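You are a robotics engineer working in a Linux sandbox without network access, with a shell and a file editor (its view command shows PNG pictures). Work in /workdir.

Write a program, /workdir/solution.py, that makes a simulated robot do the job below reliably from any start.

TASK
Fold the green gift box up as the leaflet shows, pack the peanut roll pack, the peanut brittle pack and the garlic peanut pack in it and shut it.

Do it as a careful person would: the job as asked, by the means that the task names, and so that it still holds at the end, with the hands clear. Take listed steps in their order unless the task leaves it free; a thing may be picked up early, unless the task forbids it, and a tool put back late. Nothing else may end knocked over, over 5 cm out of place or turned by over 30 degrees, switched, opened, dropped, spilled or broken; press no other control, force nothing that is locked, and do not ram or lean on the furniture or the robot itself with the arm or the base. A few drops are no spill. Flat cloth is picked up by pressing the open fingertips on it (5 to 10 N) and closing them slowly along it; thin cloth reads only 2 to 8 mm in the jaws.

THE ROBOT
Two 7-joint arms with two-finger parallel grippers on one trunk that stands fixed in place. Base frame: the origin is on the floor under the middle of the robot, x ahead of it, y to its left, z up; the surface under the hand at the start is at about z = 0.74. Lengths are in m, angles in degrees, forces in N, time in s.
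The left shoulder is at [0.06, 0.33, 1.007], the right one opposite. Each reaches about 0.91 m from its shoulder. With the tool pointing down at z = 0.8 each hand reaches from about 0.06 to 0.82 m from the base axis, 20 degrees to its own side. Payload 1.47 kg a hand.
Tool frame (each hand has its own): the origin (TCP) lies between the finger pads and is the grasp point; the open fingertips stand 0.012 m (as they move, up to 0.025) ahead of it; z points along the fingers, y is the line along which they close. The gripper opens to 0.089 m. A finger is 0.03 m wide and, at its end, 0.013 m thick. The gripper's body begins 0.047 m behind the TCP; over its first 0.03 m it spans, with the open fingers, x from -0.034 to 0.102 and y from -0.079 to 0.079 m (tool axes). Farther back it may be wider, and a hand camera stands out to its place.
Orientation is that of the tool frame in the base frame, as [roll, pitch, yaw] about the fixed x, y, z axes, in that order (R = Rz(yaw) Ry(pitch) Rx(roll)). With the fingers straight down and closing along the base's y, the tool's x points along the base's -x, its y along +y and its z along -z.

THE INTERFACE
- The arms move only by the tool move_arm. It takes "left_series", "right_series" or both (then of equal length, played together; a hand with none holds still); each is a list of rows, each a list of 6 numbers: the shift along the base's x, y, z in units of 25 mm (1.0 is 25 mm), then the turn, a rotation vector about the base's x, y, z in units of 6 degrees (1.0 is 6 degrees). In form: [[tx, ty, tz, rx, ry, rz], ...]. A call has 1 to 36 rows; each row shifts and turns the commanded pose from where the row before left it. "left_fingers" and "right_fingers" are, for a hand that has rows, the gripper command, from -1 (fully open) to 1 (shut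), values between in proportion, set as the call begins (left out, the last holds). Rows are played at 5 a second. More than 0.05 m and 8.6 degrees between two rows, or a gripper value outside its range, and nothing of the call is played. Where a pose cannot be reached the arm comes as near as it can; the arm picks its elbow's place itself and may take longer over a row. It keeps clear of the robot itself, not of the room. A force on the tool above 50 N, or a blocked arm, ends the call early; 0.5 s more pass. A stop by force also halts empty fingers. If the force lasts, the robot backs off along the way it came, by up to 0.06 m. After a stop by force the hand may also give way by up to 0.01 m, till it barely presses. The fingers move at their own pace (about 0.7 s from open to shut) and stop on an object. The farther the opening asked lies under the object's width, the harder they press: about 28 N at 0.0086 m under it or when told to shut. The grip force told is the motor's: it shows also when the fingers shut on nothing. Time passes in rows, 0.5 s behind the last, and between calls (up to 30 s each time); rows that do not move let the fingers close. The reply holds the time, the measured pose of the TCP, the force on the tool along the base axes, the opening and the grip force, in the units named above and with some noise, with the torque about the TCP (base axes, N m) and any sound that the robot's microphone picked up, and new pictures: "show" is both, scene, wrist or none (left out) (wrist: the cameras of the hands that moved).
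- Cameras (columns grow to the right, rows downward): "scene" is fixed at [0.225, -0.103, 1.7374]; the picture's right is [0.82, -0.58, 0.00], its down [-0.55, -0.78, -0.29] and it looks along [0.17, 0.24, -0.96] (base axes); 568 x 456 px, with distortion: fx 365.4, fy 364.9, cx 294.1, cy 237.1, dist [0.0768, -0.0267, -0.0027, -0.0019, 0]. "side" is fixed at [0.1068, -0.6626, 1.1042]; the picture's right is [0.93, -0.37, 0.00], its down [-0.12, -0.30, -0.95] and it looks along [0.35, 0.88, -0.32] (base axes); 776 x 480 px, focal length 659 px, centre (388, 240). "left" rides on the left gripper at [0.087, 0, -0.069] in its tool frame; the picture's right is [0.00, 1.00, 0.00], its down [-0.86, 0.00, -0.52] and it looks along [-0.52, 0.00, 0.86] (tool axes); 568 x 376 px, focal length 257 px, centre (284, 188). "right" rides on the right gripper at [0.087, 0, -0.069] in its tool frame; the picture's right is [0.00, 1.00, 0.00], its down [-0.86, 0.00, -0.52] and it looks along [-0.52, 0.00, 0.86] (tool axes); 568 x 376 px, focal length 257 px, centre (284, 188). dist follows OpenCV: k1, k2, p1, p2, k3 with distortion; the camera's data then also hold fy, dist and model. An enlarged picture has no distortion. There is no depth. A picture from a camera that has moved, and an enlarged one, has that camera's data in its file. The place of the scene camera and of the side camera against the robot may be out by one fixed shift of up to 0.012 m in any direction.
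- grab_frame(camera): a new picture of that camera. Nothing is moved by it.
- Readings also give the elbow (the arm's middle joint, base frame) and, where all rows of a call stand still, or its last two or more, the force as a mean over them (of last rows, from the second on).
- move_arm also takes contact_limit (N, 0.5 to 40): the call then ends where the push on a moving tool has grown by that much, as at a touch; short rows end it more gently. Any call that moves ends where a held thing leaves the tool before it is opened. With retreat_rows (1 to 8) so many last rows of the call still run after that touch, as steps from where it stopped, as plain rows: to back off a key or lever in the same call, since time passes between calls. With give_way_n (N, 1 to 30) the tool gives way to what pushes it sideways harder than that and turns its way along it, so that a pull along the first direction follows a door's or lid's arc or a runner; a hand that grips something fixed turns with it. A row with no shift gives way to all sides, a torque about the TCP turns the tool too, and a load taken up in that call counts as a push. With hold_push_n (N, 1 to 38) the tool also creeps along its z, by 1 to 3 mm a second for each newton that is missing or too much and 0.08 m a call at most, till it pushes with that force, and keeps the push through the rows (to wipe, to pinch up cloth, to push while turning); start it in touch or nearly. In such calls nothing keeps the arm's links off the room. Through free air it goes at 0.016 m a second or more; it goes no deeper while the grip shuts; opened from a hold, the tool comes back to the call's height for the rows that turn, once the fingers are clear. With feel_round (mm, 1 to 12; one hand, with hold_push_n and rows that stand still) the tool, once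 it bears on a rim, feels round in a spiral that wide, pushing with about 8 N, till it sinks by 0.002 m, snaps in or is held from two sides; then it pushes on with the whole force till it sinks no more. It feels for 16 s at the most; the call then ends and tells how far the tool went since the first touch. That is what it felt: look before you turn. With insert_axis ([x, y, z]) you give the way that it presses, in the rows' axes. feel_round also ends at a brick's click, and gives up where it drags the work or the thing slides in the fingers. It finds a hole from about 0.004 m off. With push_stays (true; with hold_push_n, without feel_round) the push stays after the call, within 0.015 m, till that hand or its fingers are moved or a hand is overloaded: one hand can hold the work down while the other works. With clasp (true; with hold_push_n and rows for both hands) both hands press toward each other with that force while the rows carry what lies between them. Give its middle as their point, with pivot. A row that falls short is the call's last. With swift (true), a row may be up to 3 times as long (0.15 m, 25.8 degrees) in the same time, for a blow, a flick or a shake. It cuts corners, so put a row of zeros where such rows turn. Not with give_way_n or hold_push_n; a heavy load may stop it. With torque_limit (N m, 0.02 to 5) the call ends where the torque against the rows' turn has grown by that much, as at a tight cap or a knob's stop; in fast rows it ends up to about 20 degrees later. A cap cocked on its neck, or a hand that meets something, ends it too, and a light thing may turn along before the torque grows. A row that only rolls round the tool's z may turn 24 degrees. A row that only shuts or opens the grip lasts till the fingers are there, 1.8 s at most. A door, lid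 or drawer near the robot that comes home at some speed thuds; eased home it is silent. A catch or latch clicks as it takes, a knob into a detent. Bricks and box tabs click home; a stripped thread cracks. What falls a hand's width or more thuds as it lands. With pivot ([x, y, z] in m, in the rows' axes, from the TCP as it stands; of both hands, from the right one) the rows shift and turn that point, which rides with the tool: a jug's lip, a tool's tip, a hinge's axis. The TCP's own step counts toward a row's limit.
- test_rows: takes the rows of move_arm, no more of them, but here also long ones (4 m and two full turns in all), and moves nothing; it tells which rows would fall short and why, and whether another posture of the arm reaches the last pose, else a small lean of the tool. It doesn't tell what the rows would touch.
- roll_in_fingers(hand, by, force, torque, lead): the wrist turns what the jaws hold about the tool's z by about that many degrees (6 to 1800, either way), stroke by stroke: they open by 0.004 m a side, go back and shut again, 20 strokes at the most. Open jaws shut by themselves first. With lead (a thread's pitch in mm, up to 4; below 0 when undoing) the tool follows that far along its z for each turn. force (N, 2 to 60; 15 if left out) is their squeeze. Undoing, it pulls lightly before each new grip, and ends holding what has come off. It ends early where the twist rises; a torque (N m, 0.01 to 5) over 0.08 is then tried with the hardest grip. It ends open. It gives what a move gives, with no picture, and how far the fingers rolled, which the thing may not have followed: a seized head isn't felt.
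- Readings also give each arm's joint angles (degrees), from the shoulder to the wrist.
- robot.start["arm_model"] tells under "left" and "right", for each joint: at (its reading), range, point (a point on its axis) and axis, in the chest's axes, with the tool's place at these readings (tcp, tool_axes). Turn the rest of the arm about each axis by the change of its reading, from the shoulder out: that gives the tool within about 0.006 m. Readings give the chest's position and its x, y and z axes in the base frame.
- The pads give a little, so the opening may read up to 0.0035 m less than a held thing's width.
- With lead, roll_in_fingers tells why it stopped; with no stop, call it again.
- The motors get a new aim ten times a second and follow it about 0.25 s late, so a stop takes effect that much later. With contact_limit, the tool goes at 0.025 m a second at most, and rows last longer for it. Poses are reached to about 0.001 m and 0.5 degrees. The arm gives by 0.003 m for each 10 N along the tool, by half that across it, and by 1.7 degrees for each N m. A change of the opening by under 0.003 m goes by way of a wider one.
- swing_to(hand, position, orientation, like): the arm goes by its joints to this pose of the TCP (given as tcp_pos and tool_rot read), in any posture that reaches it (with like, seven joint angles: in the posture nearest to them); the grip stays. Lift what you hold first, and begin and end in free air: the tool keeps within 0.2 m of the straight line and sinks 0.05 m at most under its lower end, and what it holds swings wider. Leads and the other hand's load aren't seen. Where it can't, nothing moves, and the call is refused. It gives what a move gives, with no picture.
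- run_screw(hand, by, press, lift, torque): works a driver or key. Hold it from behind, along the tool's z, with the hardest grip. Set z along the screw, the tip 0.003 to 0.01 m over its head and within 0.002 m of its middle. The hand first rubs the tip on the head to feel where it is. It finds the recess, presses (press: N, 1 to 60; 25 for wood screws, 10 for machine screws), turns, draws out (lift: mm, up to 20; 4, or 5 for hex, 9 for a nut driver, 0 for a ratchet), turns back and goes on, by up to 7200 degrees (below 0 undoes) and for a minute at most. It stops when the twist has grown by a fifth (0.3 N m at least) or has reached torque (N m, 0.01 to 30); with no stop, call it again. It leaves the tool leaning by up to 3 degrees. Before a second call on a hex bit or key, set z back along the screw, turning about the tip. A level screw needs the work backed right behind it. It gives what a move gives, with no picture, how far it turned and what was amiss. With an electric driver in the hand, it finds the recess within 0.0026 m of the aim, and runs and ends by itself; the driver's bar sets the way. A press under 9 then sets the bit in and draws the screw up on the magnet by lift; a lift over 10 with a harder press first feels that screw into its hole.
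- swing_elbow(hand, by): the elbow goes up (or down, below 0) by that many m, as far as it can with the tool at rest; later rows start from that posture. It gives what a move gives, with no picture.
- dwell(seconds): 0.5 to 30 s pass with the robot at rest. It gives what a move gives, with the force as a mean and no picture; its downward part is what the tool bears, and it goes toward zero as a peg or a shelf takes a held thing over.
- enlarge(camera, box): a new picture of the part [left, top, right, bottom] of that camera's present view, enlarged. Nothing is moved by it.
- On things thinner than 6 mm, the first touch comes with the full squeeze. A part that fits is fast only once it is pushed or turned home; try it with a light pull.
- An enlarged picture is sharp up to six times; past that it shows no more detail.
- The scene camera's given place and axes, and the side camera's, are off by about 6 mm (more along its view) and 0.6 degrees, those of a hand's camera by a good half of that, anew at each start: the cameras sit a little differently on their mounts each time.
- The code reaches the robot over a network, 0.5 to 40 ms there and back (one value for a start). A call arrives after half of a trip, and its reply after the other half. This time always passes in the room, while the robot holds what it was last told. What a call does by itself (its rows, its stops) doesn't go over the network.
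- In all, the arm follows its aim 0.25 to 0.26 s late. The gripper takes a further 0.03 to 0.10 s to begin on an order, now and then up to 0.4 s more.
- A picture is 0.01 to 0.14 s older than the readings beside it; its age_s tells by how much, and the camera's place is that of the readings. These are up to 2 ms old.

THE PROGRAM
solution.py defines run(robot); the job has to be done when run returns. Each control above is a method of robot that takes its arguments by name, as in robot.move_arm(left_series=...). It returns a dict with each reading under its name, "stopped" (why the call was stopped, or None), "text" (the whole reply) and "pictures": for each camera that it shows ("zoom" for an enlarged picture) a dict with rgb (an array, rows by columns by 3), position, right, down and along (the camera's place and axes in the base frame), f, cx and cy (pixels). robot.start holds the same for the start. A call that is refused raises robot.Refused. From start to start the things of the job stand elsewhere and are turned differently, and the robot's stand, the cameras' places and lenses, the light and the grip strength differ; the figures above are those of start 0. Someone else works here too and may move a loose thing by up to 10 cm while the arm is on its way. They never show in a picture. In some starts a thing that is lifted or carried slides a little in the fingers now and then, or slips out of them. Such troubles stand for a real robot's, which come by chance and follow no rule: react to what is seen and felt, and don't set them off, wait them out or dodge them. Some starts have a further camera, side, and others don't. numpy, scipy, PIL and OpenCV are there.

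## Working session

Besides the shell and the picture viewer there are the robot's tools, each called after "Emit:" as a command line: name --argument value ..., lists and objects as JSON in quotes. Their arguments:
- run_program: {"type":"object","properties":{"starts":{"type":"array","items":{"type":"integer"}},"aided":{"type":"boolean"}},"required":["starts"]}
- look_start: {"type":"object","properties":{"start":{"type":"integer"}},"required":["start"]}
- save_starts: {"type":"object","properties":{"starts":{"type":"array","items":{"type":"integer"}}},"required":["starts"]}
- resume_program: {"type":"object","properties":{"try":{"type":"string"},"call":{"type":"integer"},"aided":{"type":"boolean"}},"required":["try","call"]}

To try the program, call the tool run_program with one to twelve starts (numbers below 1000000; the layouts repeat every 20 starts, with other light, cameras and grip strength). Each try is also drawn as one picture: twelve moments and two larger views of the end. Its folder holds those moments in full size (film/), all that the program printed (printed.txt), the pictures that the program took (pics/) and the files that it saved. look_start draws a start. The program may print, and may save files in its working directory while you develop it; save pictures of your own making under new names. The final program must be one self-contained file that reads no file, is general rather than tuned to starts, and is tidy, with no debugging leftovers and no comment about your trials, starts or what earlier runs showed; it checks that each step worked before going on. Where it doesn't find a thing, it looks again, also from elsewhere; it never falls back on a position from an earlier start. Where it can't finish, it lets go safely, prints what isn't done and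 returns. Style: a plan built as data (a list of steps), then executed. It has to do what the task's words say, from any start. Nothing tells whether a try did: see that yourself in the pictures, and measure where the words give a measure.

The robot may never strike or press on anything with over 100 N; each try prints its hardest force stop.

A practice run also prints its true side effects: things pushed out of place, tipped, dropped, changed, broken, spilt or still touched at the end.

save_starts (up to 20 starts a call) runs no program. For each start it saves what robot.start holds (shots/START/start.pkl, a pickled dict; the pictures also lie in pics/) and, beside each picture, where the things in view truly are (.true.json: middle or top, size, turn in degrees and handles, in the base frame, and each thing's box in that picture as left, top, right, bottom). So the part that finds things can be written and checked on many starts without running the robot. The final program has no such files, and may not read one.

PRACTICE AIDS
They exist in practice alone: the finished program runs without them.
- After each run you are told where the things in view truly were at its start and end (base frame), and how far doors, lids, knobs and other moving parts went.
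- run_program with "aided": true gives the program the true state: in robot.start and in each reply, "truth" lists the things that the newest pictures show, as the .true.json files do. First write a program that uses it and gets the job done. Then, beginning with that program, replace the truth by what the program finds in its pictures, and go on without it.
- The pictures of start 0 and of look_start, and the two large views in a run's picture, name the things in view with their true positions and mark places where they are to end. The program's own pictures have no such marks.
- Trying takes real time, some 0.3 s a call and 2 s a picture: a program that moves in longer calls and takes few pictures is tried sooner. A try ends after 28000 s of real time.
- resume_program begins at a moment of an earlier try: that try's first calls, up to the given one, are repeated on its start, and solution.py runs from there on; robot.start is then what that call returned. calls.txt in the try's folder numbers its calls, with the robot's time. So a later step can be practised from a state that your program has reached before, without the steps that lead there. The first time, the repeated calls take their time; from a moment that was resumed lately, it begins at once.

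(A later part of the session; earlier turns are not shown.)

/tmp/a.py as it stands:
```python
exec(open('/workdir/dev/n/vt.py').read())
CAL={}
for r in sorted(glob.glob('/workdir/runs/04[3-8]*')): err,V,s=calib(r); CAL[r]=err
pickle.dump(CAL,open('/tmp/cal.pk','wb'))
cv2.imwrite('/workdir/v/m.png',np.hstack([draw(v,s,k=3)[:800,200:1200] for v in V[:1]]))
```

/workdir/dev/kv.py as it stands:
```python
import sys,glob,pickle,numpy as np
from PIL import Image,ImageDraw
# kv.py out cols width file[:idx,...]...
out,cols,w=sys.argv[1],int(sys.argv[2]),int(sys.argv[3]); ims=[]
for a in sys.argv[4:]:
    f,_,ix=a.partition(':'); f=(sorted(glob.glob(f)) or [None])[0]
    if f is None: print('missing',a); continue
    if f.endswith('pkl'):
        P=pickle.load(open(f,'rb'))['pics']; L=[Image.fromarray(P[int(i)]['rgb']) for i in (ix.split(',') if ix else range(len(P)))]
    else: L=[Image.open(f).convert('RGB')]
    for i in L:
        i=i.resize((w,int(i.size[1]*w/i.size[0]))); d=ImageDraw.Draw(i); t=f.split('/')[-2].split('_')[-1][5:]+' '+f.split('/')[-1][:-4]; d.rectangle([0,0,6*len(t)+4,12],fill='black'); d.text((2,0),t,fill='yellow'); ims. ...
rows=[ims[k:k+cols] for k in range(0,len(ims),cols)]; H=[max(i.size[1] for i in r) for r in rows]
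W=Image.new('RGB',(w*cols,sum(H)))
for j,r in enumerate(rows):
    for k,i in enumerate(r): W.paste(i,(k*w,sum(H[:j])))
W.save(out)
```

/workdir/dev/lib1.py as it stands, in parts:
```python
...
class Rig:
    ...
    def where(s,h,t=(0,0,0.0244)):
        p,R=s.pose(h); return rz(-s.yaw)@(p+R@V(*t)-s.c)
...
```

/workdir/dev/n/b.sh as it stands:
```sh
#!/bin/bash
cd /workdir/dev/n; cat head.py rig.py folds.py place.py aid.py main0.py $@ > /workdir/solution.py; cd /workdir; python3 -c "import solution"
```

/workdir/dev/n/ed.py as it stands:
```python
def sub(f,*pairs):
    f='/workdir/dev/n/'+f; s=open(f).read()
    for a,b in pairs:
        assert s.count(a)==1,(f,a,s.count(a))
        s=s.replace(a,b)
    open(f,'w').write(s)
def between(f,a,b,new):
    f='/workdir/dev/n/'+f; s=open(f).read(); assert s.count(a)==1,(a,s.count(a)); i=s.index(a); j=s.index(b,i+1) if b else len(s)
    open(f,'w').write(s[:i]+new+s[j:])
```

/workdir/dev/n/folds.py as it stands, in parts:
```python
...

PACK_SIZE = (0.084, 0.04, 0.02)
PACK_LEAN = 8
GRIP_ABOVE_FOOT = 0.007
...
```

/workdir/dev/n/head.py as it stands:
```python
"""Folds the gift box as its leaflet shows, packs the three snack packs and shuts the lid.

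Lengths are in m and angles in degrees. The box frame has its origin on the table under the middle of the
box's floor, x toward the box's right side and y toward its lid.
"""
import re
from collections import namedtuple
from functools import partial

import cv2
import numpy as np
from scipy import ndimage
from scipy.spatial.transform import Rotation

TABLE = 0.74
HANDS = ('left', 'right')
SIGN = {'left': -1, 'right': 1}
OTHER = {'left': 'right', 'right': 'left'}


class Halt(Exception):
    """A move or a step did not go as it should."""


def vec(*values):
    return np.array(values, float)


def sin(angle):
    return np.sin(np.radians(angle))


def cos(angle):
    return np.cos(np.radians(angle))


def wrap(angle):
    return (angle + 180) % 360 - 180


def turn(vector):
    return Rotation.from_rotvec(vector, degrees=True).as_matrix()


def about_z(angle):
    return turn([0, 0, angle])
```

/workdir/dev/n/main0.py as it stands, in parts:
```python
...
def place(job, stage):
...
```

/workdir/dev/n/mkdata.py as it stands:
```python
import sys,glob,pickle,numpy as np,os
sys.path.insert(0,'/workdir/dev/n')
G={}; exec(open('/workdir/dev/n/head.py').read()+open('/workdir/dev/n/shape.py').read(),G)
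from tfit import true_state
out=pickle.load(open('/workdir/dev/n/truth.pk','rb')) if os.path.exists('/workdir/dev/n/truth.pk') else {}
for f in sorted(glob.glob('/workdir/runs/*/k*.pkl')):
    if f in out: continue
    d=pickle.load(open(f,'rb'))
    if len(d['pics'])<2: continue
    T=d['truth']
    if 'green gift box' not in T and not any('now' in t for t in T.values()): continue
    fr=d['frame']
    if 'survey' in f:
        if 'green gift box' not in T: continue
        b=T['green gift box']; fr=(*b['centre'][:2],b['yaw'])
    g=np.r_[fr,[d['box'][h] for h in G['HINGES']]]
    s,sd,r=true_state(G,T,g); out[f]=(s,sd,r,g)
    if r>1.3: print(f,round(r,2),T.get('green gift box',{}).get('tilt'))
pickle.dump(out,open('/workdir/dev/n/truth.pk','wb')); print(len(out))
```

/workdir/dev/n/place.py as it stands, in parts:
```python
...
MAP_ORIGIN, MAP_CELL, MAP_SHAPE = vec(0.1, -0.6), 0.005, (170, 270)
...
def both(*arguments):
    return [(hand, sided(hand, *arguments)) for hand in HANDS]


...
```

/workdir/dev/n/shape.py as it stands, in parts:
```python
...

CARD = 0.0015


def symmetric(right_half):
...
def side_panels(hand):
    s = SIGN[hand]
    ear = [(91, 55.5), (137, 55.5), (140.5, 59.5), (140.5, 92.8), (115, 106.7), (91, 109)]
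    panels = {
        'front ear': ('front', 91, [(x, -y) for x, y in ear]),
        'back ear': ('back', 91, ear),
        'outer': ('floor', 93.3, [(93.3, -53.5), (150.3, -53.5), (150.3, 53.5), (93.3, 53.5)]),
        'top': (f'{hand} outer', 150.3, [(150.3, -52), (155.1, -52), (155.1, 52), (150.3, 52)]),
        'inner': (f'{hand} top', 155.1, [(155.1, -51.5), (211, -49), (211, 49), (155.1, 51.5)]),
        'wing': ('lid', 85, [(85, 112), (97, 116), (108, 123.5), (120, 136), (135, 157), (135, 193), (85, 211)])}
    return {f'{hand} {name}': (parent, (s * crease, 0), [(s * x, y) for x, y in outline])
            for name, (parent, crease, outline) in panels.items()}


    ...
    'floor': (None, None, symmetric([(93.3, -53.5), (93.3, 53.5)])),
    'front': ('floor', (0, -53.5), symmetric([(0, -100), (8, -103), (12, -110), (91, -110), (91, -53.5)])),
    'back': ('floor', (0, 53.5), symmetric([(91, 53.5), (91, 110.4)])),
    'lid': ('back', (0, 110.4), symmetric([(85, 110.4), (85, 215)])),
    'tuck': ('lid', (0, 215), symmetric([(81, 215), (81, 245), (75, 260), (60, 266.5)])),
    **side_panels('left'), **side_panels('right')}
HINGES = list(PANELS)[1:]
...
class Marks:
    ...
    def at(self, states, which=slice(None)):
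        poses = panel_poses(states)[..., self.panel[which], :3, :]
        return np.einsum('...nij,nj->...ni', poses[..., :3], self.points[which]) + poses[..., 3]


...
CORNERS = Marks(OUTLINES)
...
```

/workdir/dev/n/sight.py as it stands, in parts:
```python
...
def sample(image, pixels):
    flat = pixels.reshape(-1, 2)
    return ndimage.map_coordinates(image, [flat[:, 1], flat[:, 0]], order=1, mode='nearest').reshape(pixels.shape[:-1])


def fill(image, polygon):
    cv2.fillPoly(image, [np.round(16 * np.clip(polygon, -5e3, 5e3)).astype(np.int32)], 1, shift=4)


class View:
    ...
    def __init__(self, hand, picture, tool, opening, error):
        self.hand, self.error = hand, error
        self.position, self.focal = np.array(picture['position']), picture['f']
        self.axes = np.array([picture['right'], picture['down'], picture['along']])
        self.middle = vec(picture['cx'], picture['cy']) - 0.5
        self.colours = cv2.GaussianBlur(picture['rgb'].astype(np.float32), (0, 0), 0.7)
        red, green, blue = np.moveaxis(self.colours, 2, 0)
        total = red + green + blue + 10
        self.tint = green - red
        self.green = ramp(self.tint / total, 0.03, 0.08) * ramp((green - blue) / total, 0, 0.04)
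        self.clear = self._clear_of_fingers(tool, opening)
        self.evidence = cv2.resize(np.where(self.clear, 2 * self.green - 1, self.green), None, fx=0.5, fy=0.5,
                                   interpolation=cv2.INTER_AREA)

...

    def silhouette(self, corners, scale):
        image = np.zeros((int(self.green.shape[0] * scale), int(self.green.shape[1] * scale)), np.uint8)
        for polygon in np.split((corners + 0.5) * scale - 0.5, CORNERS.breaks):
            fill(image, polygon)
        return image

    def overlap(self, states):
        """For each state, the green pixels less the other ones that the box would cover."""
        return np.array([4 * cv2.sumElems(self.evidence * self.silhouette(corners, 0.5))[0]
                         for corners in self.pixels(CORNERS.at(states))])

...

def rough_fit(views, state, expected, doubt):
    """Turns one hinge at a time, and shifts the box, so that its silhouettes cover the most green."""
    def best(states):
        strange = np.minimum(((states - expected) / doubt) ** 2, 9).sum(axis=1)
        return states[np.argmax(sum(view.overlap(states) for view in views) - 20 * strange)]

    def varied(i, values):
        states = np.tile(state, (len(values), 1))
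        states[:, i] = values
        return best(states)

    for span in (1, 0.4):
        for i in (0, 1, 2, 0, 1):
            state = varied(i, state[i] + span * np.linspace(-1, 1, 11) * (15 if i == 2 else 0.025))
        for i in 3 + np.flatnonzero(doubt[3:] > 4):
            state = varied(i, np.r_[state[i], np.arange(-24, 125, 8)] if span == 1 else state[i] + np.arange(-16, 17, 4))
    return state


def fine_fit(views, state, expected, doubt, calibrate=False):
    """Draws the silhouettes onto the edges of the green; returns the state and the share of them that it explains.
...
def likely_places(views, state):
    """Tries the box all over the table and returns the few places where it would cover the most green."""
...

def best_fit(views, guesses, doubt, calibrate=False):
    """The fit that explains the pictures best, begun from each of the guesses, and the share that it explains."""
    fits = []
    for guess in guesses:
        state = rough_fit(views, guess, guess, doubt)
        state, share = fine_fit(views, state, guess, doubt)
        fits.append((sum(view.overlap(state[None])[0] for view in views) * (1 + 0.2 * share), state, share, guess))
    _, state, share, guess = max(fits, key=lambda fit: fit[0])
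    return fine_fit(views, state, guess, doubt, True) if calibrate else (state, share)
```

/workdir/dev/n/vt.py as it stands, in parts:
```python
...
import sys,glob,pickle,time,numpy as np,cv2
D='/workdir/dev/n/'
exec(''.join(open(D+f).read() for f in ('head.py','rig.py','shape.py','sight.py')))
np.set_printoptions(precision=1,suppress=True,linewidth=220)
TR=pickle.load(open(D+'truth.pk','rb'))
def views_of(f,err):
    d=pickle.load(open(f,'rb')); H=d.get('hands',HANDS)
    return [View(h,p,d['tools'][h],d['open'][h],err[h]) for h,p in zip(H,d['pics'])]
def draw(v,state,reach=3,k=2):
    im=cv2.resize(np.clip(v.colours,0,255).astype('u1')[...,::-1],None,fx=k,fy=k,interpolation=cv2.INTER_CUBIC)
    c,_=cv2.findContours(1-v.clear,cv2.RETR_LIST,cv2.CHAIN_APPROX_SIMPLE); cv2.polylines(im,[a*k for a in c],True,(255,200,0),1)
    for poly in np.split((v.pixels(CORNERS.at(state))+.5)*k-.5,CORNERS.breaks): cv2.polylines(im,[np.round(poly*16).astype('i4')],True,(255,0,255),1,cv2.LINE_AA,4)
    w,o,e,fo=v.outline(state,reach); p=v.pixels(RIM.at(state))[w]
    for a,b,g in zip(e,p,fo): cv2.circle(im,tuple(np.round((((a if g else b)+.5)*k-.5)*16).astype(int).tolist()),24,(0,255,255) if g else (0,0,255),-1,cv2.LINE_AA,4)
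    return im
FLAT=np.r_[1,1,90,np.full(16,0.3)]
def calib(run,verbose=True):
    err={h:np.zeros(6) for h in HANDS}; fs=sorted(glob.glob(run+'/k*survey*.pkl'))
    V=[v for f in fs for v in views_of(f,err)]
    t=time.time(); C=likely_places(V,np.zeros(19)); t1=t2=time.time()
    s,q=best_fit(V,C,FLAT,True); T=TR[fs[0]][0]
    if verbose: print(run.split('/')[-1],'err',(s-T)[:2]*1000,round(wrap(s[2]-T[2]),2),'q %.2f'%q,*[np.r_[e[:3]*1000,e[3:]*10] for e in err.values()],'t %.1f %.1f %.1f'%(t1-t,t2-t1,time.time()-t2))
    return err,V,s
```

View /workdir/v/m.png

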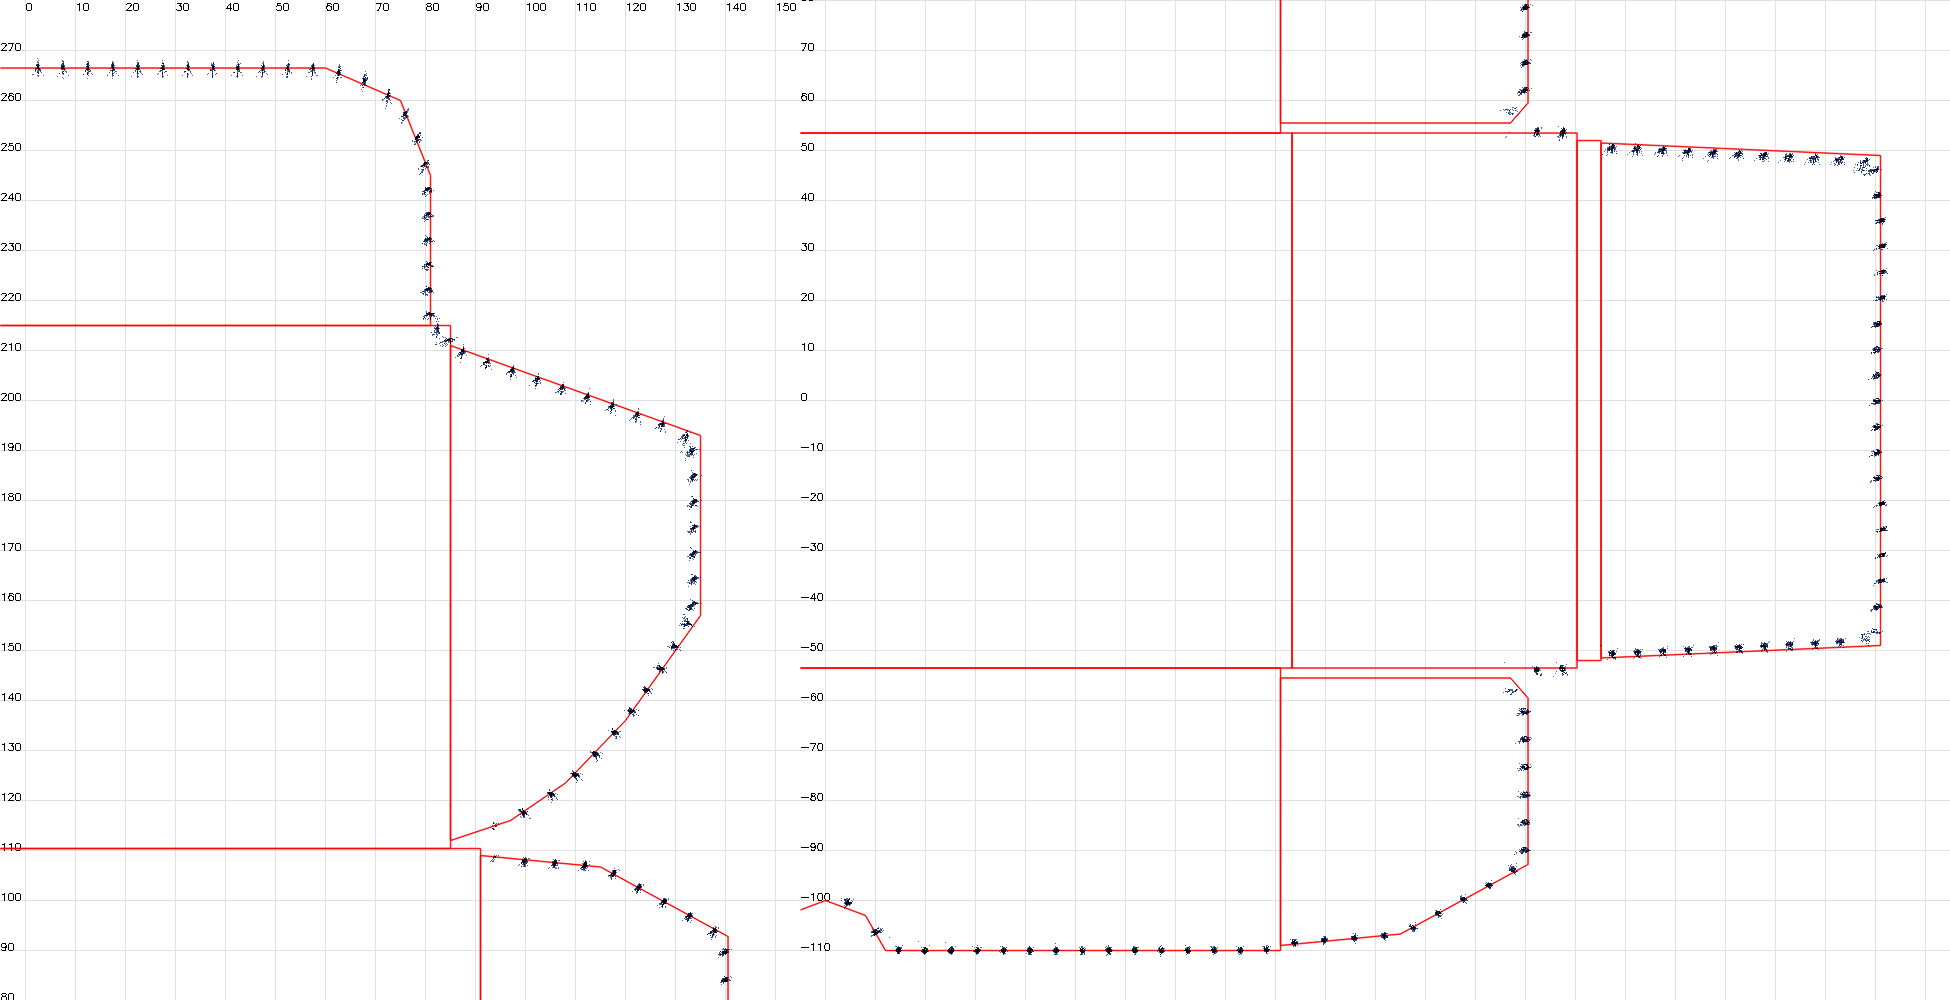

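```bash
cd /workdir/dev/n; python3 - <<'E'
import sys; sys.path.insert(0,'/workdir/dev/n')
from ed import *
sub('shape.py',("(137, 55.5), (140.5, 59.5), (140.5, 92.8)","(137, 55.5), (140.1, 59.5), (140.1, 92.8)"),
("[(155.1, -51.5), (211, -49), (211, 49), (155.1, 51.5)]","[(155.1, -50.8), (210.8, -48), (210.8, 48), (155.1, 50.8)]"),
("(135, 157), (135, 193), (85, 211)","(134, 156), (134, 192.7), (85, 210.4)"),
("[(81, 215), (81, 245), (75, 260), (60, 266.5)]","[(80.6, 215), (80.6, 246), (75, 260), (61, 266.5)]"),
("(0, -100), (8, -103)","(0, -98.5), (7, -101.5)"))
E
python3 /tmp/a.py | cut -c1-50 | awk 'NR%3==1'
cat > /tmp/c.py <<'E'
exec(open('/workdir/dev/n/vt.py').read())
CAL=pickle.load(open('/tmp/cal.pk','rb')); import re
def short(k): return ''.join(w[0] for w in k.split()).upper() if ' ' in k else k
def doubt_of(g):
    d=np.r_[.01,.01,5,np.full(16,10.)]
    for i,h in enumerate(HINGES):
        if h.endswith('top'): d[3+i]=1
    for hand in HANDS:
        if g[3+HINGES.index(hand+' top')]>60:
            for h in HINGES:
                if h.startswith(hand) and not h.endswith('wing'): d[3+HINGES.index(h)]=1
            d[3]=2; d[4]=4
    return d
prev={}
for f,(T,sd,r,g) in TR.items():
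    run=f.rsplit('/',1)[0]; last=prev.get(run); prev[run]=T
    if 'survey' in f or not re.search(sys.argv[1],f): continue
    st=run.split('_')[-1]; err=CAL.get(run) or CAL['/workdir/runs/048_'+st]
    V=views_of(f,err); t=time.time(); G=[g]+([last] if last is not None and 'resume' not in f else [])
    s,q=best_fit(V,G,doubt_of(g)); e=s-T; e[:2]=(about_z(-T[2])[:2,:2]@e[:2])*1000
    for h in HANDS:
        i=3+HINGES.index(h+' inner'); e[i]+=e[i-1]; e[i-1]=0
    print(f[14:-4].replace('_start','.'),'q%.2f'%q,e[:3],' '.join('%s %.0f%+.0f'%(short(h),T[3+i],e[3+i]) for i,h in enumerate(HINGES) if abs(e[3+i])>2.5 and sd[3+i]<5),'TILT'*int(r>3),'%.1fs'%(time.time()-t) if len(sys.argv)>2 else '')
    if len(sys.argv)>2: cv2.imwrite('/workdir/v/m.png',np.hstack([draw(v,s,k=3)[:900,300:1300] for v in V]))
E
python3 /tmp/c.py '048|056|057'
```

```text
043_start2 err [-0.   0.6] 0.01 q 1.00 [ 0.7  2.7 
044_start19 err [ 0.6 -1.2] 0.0 q 0.99 [-2.3 -0.  
045_start19 err [ 0.6 -1.1] -0.08 q 0.99 [-2.  -0.
046_start17 err [-0.3  0.2] 0.04 q 0.99 [ 0.4 -2.1
047_start19 err [ 0.6 -0.9] -0.03 q 1.00 [-2.  -0.
048_start19 err [ 0.6 -1.1] -0.04 q 0.99 [-2.  -0.
044.19/k056_tuck_up q0.99 [ 1.1 -0.1  0. ]   
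044.5/k056_tuck_up q0.99 [-0.1  0.6 -0.1]   
048.19/k028_place_A q1.00 [ 1.3  0.2 -0.2]   
048.19/k050_front q0.81 [ 1.4 -0.  -0.1]   
048.19/k073_tuck_up q0.81 [ 1.4  0.2 -0.1]   
048.19/k097_swing q0.71 [ 1.2 -0.3 -0.1]   
048.19/k115_back q0.76 [ 0.7 -0.3 -0. ] LBE -1+3  
048.19/k129_place_B q0.96 [ 0.4  0.9 -0.2] RI -0-5  
048.19/k144_left_ears q0.96 [ 0.5  0.6 -0.1] RI -0+3  
048.19/k159_left_ears q0.95 [ 0.3 -2.   0. ] front 75+5 LFE -1+3 LBE -1-3 LO -0+7 RI -0-11  
048.19/k174_left_ears q0.95 [ 0.5 -1.5 -0. ] front 75+4 LBE -1-3 LO 0+6 RO -1+6 RI 0-21  
048.5/k026_place_A q1.00 [-0.4  0.4 -0.1]   
048.5/k049_front q0.95 [-0.3  1.  -0.1]   
048.5/k075_tuck_up q0.85 [-0.1  1.  -0. ]   
048.5/k099_swing q0.83 [-0.6  0.9 -0. ]   
048.5/k118_back q0.91 [-0.5  3.5 -0.2] back 76+4 lid 1-4  
048.5/k132_place_B q0.91 [-0.5  0.3  0. ] LFE -1+9  
048.5/k149_left_ears q0.92 [-0.3  0.3  0. ] LFE 76-3  
048.5/k167_right_ears q0.91 [-1.3  0.3 -0. ] RFE 75-64  
048.5/k185_left_flap q0.92 [-0.3  0.  -0.1]   
048.5/k204_left_side q0.29 [-5.8 38.2 -1.5] front 90-23 back 10+7 LBE 73-13 LO 31+61 LI 24+4 RO 8-6 RI 1-3 TILT 
048.5/k219_left_side q0.74 [-0.7  3.4 -0.2] front 74+6 back 60+7 lid -0-9 LFE 76-75 LO 25-5 LI 26+8 RW 0-3  
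048.5/k235_left_side q0.41 [ 1.3 23.   1.3] front 86-15 back 19-15 LI 25-7 RO 6-4 TILT 
048.8/k026_place_A q0.99 [-0.1  0.   0.2] LI 0-6  
048.8/k050_front q0.81 [0.3 0.4 0.1]   
048.8/k074_tuck_up q0.82 [0.  0.2 0.2]   
048.8/k098_swing q0.79 [ 0.7 -0.1  0.2]   
048.8/k117_back q0.85 [-0.6  5.7 -0.4] front 75-4 back 75+6 lid 1-6 LBE -1+4 LO 0-4 RW 0-3  
048.8/k131_place_B q0.95 [-0.5  0.6  0. ]   
048.8/k148_left_ears q0.93 [ 0.1 -0.4  0.2] tuck 6+3 LI 0-5 LW 0-3  
048.8/k166_right_ears q0.92 [-0.3 -0.9 -0.1] back 63+3 lid 1-4 LW 0-3  
048.8/k184_left_flap q0.94 [-0.  -0.3  0.1]   
048.8/k203_left_side q0.10 [-12.1  49.2  -4.6] front 84-8 back 77-8 lid -4+8 LO 57-12 LI 13+21 TILT 
048.8/k222_left_side q0.09 [-30.  -45.4 -16.3] front 59+25 back 61+5 lid -0-15 LBE 73+8 LO 22+35 LW -0+3 RBE 74-25 RO -0+99  
048.8/k237_left_side q0.89 [-0.2 -0.2 -0. ] LW -0-3  
056.8/k010_resume q0.90 [-0.8 -0.4  0.2] LFE 76-71 RFE 74-69  
056.8/k025_left_flap q0.94 [ 0.  -0.3  0.1]   
056.8/k047_left_side q0.94 [-0.3 -0.3 -0. ]   
056.8/k074_right_flap q0.93 [-0.3 -0.2  0.2] LW 0-3 RI 42+3  
056.8/k097_right_side q0.94 [ 0.2 -0.2  0.2]   
056.8/k130_right_roll q0.93 [-0.1  0.7  0.1] front 89-3 LFE 86-11  
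056.8/k145_place_B2 q0.92 [-0.2  0.4  0.2]   
056.8/k172_left_roll q0.92 [-0.7 -0.   0.1]   
056.8/k187_place_C q0.92 [-0.2  0.  -0.1] LI 92-3  
056.8/k208_roll q0.92 [-0.3  0.4 -0.2]   
056.8/k229_brittle q0.91 [-0.4  0.2 -0.2]   
056.8/k244_room q0.92 [-0.2  0.2 -0.2]   
056.8/k265_garlic q0.93 [-0.4  0.1 -0.2]   
056.8/k282_right_wing q0.91 [-0.5 -0.  -0. ]   
056.8/k299_left_wing q0.82 [-0.5  0.1 -0.2]   
056.8/k319_tuck q0.80 [-0.7  0.1  0. ] tuck 67+37  
056.8/k362_shut q0.85 [-0.3  1.6  0.2] LW 75-6  
056.8/k414_shut q0.76 [-0.2  0.4 -0. ] lid -26+6 tuck 82-4 RW 77+5  
057.8/k008_resume q0.68 [-0.8  0.  -0.1] LO 90-90 LI 93-91 RFE 89-18 RO 89+16 RI 93-174  
057.8/k028_right_wing q0.68 [-0.4 -0.2 -0. ]   
057.8/k046_right_wing q0.60 [-0.9 -0.7  0.2] LFE 89-89  
057.8/k064_left_wing q0.55 [-0.   3.2 -0.1]   
057.8/k083_tuck q0.52 [-0.4  4.   0.2] back 84+4 tuck 68+8 LW 90+4 RW 87+3  
057.8/k134_shut q0.65 [-0.5  7.3  0.2] front 87-5 back 84+7 LBE 89-89  
```

```bash
cd /workdir; R=runs/051_start8; python3 dev/kv.py v/m.png 3 568 $R/k162* $R/k168* $R/k170* $R/k173* $R/k190* $R/k192* $R/k212* $R/k214* $R/k217*; python3 - <<'E'
import json,glob
for s in range(20):
    T={}
    for f in glob.glob(f'/workdir/shots/{s}/pics/*.true.json'):
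        j=json.load(open(f)); j=j if isinstance(j,list) else j.get('things',j)
        for t in j: T[t['name']]=t
    print(s,[(k.split()[-2][:4],t['centre'][:2],t['yaw']) for k,t in T.items() if k.endswith('pack')], [k for k in T if 'green gift box' not in k and not k.endswith('pack')] if s<3 else '')
E
```

```text
0 [('roll', [0.395, -0.055], -162.0), ('brit', [0.417, -0.134], -165.0), ('pean', [0.439, -0.213], -168.0)] ['snack tray']
1 [('roll', [0.349, -0.26], -21.0), ('brit', [0.381, -0.184], -24.0), ('pean', [0.414, -0.109], -27.0)] ['snack tray']
2 [('roll', [0.55, -0.041], 136.0), ('brit', [0.492, -0.099], 133.0), ('pean', [0.433, -0.156], 130.0)] ['snack tray', 'large pastry sheet']
3 [('roll', [0.473, -0.286], 52.0), ('brit', [0.411, -0.233], 49.0), ('pean', [0.348, -0.179], 46.0)] 
4 [('roll', [0.532, -0.246], 95.0), ('brit', [0.45, -0.25], 92.0), ('pean', [0.368, -0.255], 89.0)] 
5 [('roll', [0.457, -0.369], -22.0), ('brit', [0.491, -0.294], -25.0), ('pean', [0.524, -0.219], -28.0)] 
6 [('roll', [0.375, -0.108], -148.0), ('brit', [0.415, -0.179], -151.0), ('pean', [0.456, -0.25], -154.0)] 
7 [('roll', [0.347, -0.233], -42.0), ('brit', [0.405, -0.175], -45.0), ('pean', [0.462, -0.116], -48.0)] 
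8 [('roll', [0.61, -0.249], 152.0), ('brit', [0.569, -0.32], 149.0), ('pean', [0.527, -0.391], 146.0)] 
9 [('roll', [0.665, -0.211], -173.0), ('brit', [0.672, -0.293], -176.0), ('pean', [0.678, -0.374], -179.0)] 
10 [('roll', [0.387, -0.169], -125.0), ('brit', [0.452, -0.219], -128.0), ('pean', [0.517, -0.269], -131.0)] 
11 [('roll', [0.581, -0.271], 102.0), ('brit', [0.5, -0.286], 99.0), ('pean', [0.42, -0.301], 96.0)] 
12 [('roll', [0.51, -0.123], 129.0), ('brit', [0.445, -0.172], 126.0), ('pean', [0.38, -0.222], 123.0)] 
13 [('roll', [0.512, -0.275], 113.0), ('brit', [0.435, -0.304], 110.0), ('pean', [0.358, -0.333], 107.0)] 
14 [('roll', [0.389, -0.213], -26.0), ('brit', [0.427, -0.14], -29.0), ('pean', [0.466, -0.068], -32.0)] 
15 [('roll', [0.562, -0.283], 122.0), ('brit', [0.492, -0.325], 119.0), ('pean', [0.421, -0.366], 116.0)] 
16 [('roll', [0.399, -0.278], -94.0), ('brit', [0.48, -0.286], -97.0), ('pean', [0.562, -0.295], -100.0)] 
17 [('roll', [0.455, -0.16], -3.0), ('brit', [0.463, -0.079], -6.0), ('pean', [0.471, 0.003], -9.0)] 
18 [('roll', [0.439, -0.123], -101.0), ('brit', [0.519, -0.142], -104.0), ('pean', [0.599, -0.161], -107.0)] 
19 [('roll', [0.449, -0.182], -17.0), ('brit', [0.476, -0.105], -20.0), ('pean', [0.502, -0.027], -23.0)] 
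```

View /workdir/v/m.png

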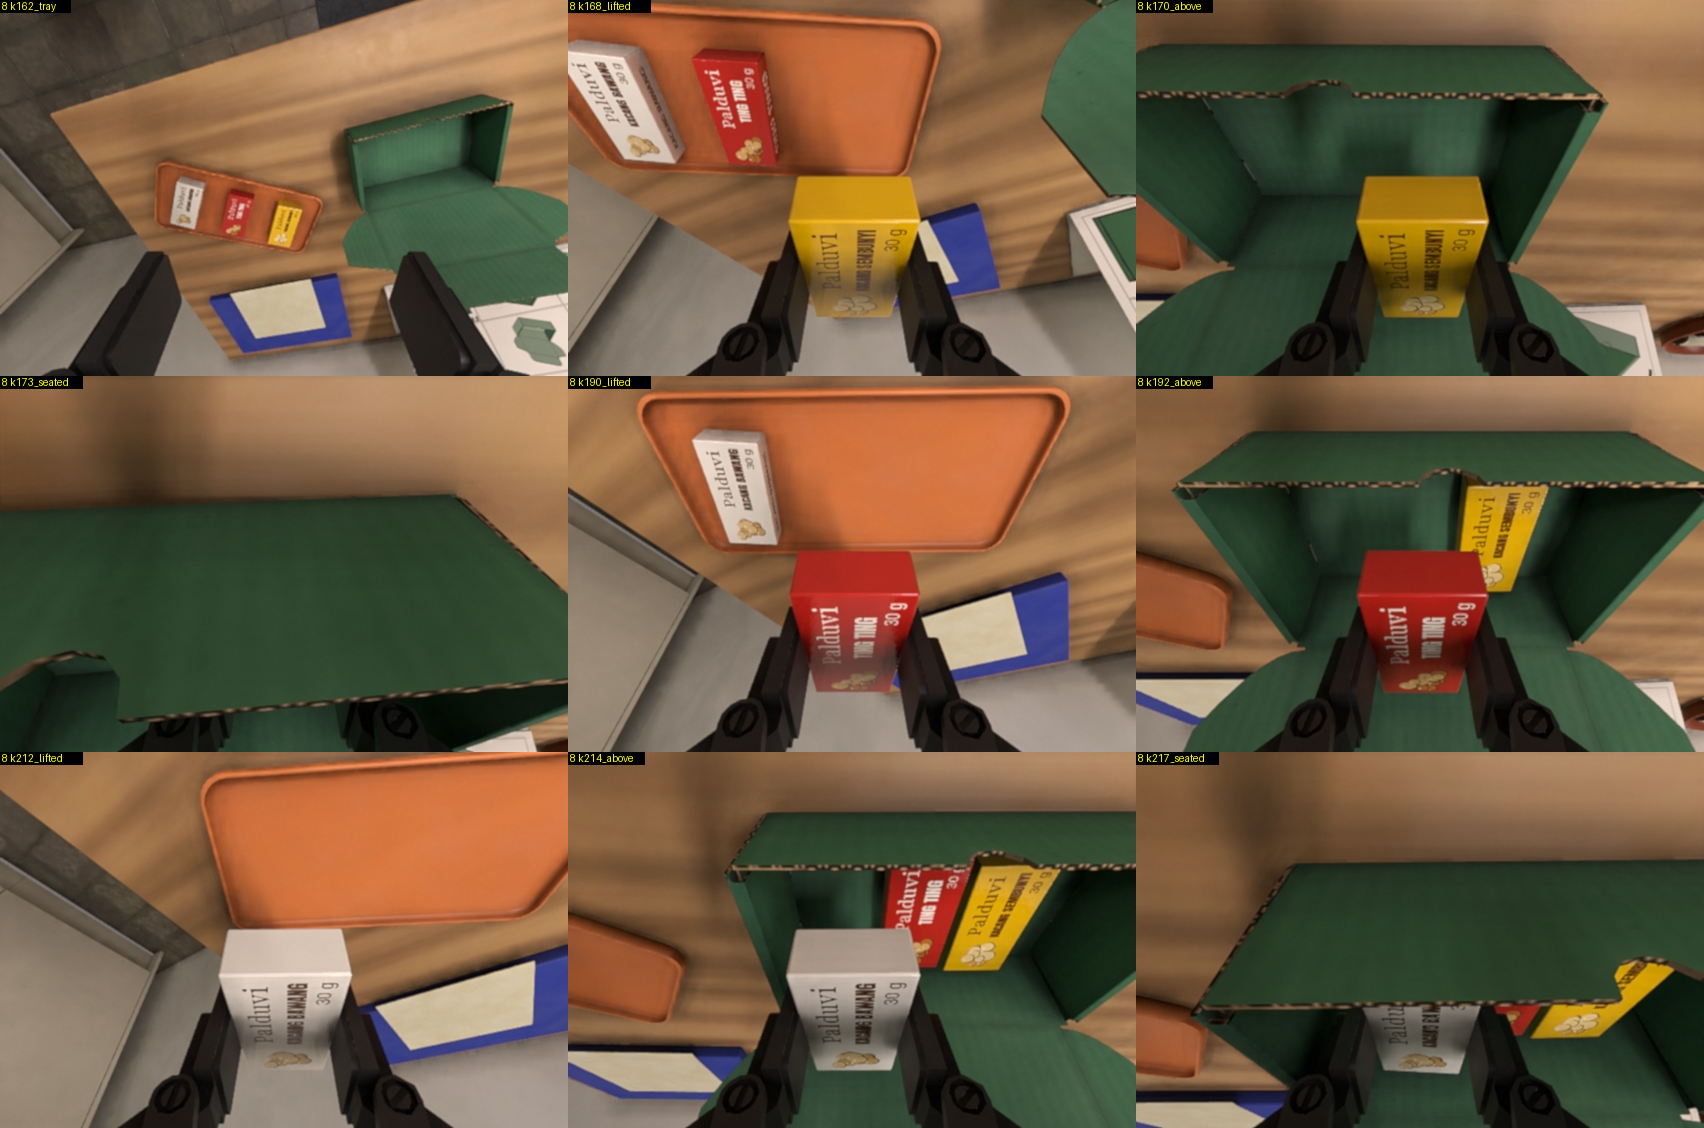

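```bash
cd /workdir/dev/n
python3 - <<'E'
import sys; sys.path.insert(0,'/workdir/dev/n')
from ed import *
sub('head.py',("from scipy import ndimage\n","from scipy import ndimage, optimize\n"),("from collections import namedtuple","from collections import Counter, namedtuple"))
sub('sight.py',("        self.tint = green - red\n","""        self.tint, self.brightness = green - red, total / 3
        self.chroma = np.log((self.colours[..., :2] + 4) / (self.colours[..., 1:] + 4))
"""),
("    def silhouette(self","""    def on_level(self, pixels, height):
        \"\"\"The points that far above the table which the pixels show.\"\"\"
        axes = turn(self.error[3:]) @ self.axes
        origin = self.position - self.error[:3] @ axes
        rays = np.c_[(pixels - self.middle) / self.focal, np.ones(len(pixels))] @ axes
        return origin + rays * (TABLE + height - origin[2]) / np.minimum(rays[:, 2:], -1e-3)

    def silhouette(self"""),
("""        strange = np.minimum(((states - expected) / doubt) ** 2, 9).sum(axis=1)
        return states[np.argmax(sum(view.overlap(states) for view in views) - 20 * strange)]

    def varied(i, values):
        states = np.tile(state, (len(values), 1))
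        states[:, i] = values
        return best(states)
""","""@@"""),("    def best(states):\n@@","""    def varied(i, values):
        states = np.tile(state, (len(values), 1))
        states[:, i] = values
        return states[np.argmax(merit(views, states, expected, doubt))]
"""),
("def rough_fit(",'''def merit(views, states, expected, doubt):
    strange = np.minimum(((states - expected) / doubt) ** 2, 9).sum(axis=1)
    return sum(view.overlap(states) for view in views) - 20 * strange


def rough_fit('''),("np.arange(-24, 125, 8)","np.arange(-24, 145, 8)"))
between('sight.py','def best_fit',None,'''def best_fit(views, guesses, expected, doubt):
    """The best of the fits begun from each of the guesses, and the share of its outline that the pictures show."""
    fits = []
    for guess in guesses:
        state, share = fine_fit(views, rough_fit(views, guess, guess, doubt), guess, doubt)
        fits.append((merit(views, state[None], expected, doubt)[0] * (1 + 0.1 * share), state, share))
    return max(fits, key=lambda fit: fit[0])[1:]


PACK_SIZE = (0.084, 0.04, 0.02)
TRAY_FLOOR = 0.004
CUBE = np.array([(x, y, z) for x in (-0.5, 0.5) for y in (-0.5, 0.5) for z in (0, 1)])
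Pack = namedtuple('Pack', 'foot yaw size match')


def pack_colour(view, name):
    """The pixels in the colour of a pack: the roll is yellow, the brittle red and the garlic peanuts white."""
    redness, yellowness = np.moveaxis(view.chroma, 2, 0)
    mask = {'roll': (yellowness > 1.0) & (redness < 0.52),
            'brittle': (redness > 0.95) & (yellowness < 0.4),
            'garlic': (np.abs(redness - 0.03) < 0.22) & (np.abs(yellowness) < 0.22) & (view.brightness > 70)}[name]
    mask = cv2.morphologyEx((mask & (view.brightness > 30)).astype(np.uint8), cv2.MORPH_OPEN, np.ones((2, 2)), anchor=(1, 1))
    return cv2.morphologyEx(mask, cv2.MORPH_CLOSE, np.ones((5, 5)))


def shared_area(first, second):
    """The share of two convex outlines' joint area that lies in both."""
    common = cv2.intersectConvexConvex(first, second)[0]
    return common / (cv2.contourArea(first) + cv2.contourArea(second) - common)


def find_pack(view, name):
    """The patch of the pack's colour that has its shape best, lying flat or on its edge; None if there is none."""
    fits = []
    for patch in cv2.findContours(pack_colour(view, name), cv2.RETR_EXTERNAL, cv2.CHAIN_APPROX_SIMPLE)[0]:
        patch = cv2.convexHull(patch).astype(np.float32)
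        middle, sides, angle = cv2.minAreaRect(1000 * view.on_level(patch[:, 0], 0.015)[:, :2].astype(np.float32))
        if not (28 < min(sides) < 85 and 70 < max(sides) < 135 and 200 < middle[0] < 850 and abs(middle[1]) < 550):
            continue
        for size, favour in ((PACK_SIZE, 1), (np.take(PACK_SIZE, [0, 2, 1]), 0.93)):
            def misfit(place):
                corners = (CUBE * size) @ about_z(place[2]).T + vec(*place[:2] / 1000, TABLE + TRAY_FLOOR)
                return -shared_area(cv2.convexHull(view.pixels(corners).astype(np.float32)), patch)

            start = vec(*middle, angle + 90 * (sides[1] > sides[0]))
            fit = optimize.minimize(misfit, start, method='Nelder-Mead', options={
                'initial_simplex': start + np.r_[np.zeros((1, 3)), 6 * np.eye(3)], 'xatol': 0.1, 'fatol': 0.001})
            fits.append(Pack(vec(*fit.x[:2] / 1000, TRAY_FLOOR), fit.x[2], size, -fit.fun * favour))
    return max((pack for pack in fits if pack.match > 0.72), key=lambda pack: pack.match, default=None)


def free_table(views, state):
    """For each cell of the map, whether it is bare wood or lies under the flat blank."""
    cells = np.stack(np.meshgrid(*map(np.arange, MAP_SHAPE), indexing='ij'), axis=-1)
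    points = np.concatenate([MAP_ORIGIN + MAP_CELL * cells, np.full((*MAP_SHAPE, 1), TABLE)], axis=-1)
    blank = np.zeros(MAP_SHAPE, np.uint8)
    for polygon in np.split((CORNERS.at(state)[:, :2] - MAP_ORIGIN) / MAP_CELL, CORNERS.breaks):
        fill(blank, polygon[:, ::-1])
    gap = MAP_CELL * ndimage.distance_transform_edt(1 - blank)
    votes = np.zeros(MAP_SHAPE)
    for view in views:
        pixels = view.pixels(points)
        seen = sample(view.clear, pixels) > 0
        chroma = np.stack([sample(view.chroma[..., k], pixels) for k in (0, 1)], axis=-1)
        beside = seen & (gap > 0.01) & (gap < 0.04)
        if np.count_nonzero(beside) > 200:
            wood = np.all(np.abs(chroma - np.median(chroma[beside], axis=0)) < (0.13, 0.17), axis=-1)
            votes += seen * np.where(wood, 1, -0.8)
    free = ndimage.binary_closing((votes > 0) | (gap < 0.008), np.ones((2, 2)))
    regions, _ = ndimage.label(ndimage.binary_opening(free, np.ones((5, 5))))
    return regions == np.bincount(regions[blank > 0]).argmax()


''')
between('vt.py','    t=time.time(); C=likely','    if verbose','''    t=time.time(); C=likely_places(V,np.zeros(19)); t1=t2=time.time()
    s,q=best_fit(V,C,C[0],FLAT); s,q=fine_fit(V,s,np.r_[s[:3],np.zeros(16)],FLAT,True); T=TR[fs[0]][0]
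''')
sub('vt.py',("'shape.py','sight.py'","'shape.py','folds.py','place.py','sight.py'"))
sub('folds.py',("PACK_SIZE = (0.084, 0.04, 0.02)\n",""))
E
python3 - <<'E'
import sys; sys.path.insert(0,'/workdir/dev/n')
from ed import *
sub('sight.py',("PACK_SIZE = (0.084, 0.04, 0.02)\n",""),
("""    mask = cv2.morphologyEx((mask & (view.brightness > 30)).astype(np.uint8), cv2.MORPH_OPEN, np.ones((2, 2)), anchor=(1, 1))
    return cv2.morphologyEx(mask, cv2.MORPH_CLOSE, np.ones((5, 5)))""","""    mask = cv2.medianBlur((mask & (view.brightness > 30)).astype(np.uint8), 3)
    return cv2.morphologyEx(mask, cv2.MORPH_CLOSE, np.ones((5, 5)))"""))
sub('shape.py',("CARD = 0.0015\n","CARD = 0.0015\nPACK_SIZE = (0.084, 0.04, 0.02)\n"))
E
cat > /tmp/d.py <<'E'
exec(open('/workdir/dev/n/vt.py').read())
ims=[]
for r in sys.argv[1:]:
    r='/workdir/runs/'+r; err,V,s=calib(r,False); free=free_table(V,s)
    T={}
    for f in sorted(glob.glob(r+'/k*survey*.pkl')): T.update(pickle.load(open(f,'rb'))['truth'])
    for n in ('roll','brittle','garlic'):
        t=[t for k,t in T.items() if n in k and k.endswith('pack')][0]; o=[]
        for v in V:
            p=find_pack(v,n)
            o.append('-' if p is None else '%s %.0f %.2f%s'%((p.foot[:2]-t['centre'][:2])*1000,(p.yaw-t['yaw']+90)%180-90,p.match,'E'*int(p.size[2]>.03)))
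        print(r[-8:],n,' | '.join(o))
    X,Y=np.meshgrid(np.arange(.95,.1,-.0025),np.arange(.75,-.6,-.0025),indexing='ij'); P=np.stack([X,Y,X*0+TABLE],-1); acc=0; n=0
    for v in V:
        px=v.pixels(P); w=sample(v.clear,px)[...,None]*1.; acc=acc+w*np.stack([sample(v.colours[...,k],px) for k in (2,1,0)],-1); n=n+w
    im=(acc/np.maximum(n,1)).astype('u1'); F=ndimage.map_coordinates(free*1.,[(X-.1)/.005,(Y+.6)/.005],order=1)>.5
    im[F^ndimage.binary_erosion(F)]=(255,255,0); cv2.putText(im,r.split('start')[1],(5,25),0,.8,(0,0,255),2); ims.append(im)
while len(ims)%3: ims.append(ims[0]*0)
cv2.imwrite('/workdir/v/m.png',np.vstack([np.hstack(ims[i:i+3]) for i in range(0,len(ims),3)]))
E
python3 /tmp/d.py 043_start2 048_start5 048_start8 045_start9 046_start17 048_start19
```

```text
3_start2 roll [-0.2  0.1] -0 0.96 | [-0.5  0.4] 4 0.89 | - | [ 0.9 -1.7] 2 0.85
3_start2 brittle - | [-0.  -0.3] 3 0.88 | - | [-2.3 -2.2] -0 0.89
3_start2 garlic - | [-0.8  0.2] 0 0.96 | [ 75.9 580.5] 4 0.78 | [-3.6 -2.3] -3 0.89
8_start5 roll - | [-0.9  1.8] 1 0.91 | - | [0.8 1.6] 1 0.93
8_start5 brittle - | [0.3 0.2] -3 0.82 | - | [-1.2  0.5] -0 0.92
8_start5 garlic - | [-0.8  0.6] 0 0.96 | - | [-0.5  1.2] -0 0.98
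8_start8 roll - | [0.7 0.1] -0 0.94 | - | -
8_start8 brittle - | [ 3.  -2.9] -5 0.80 | - | -
8_start8 garlic [-161.  748.] -52 0.76 | [ 0.6 -0.2] -5 0.87 | - | -
5_start9 roll - | [-0.3  1.4] 0 0.95 | - | -
5_start9 brittle - | - | - | -
5_start9 garlic - | - | - | -
_start17 roll - | [ 1.7 -2.5] -2 0.93 | - | [-1.1 -1.5] 1 0.95
_start17 brittle - | [ 3.6 -0.7] -1 0.92 | - | [-1.6 -0.3] 0 0.93
_start17 garlic [1.6 0.7] -1 0.90 | [ 2.2 -0.8] -0 0.95 | [-0.4 -0.1] 0 0.92 | [-2.2  0. ] -0 0.96
_start19 roll - | [ 0.8 -1.1] 0 0.95 | - | [ 0.4 -1.1] 1 0.97
_start19 brittle - | [ 2.1 -1.5] -2 0.88 | - | [-0.7 -1.1] 1 0.92
_start19 garlic [ 1.1 -1.8] -1 0.97 | [1.4 0. ] 1 0.97 | [-0.6 -1.3] 1 0.80 | [ 0.2 -0.3] 0 0.94
```

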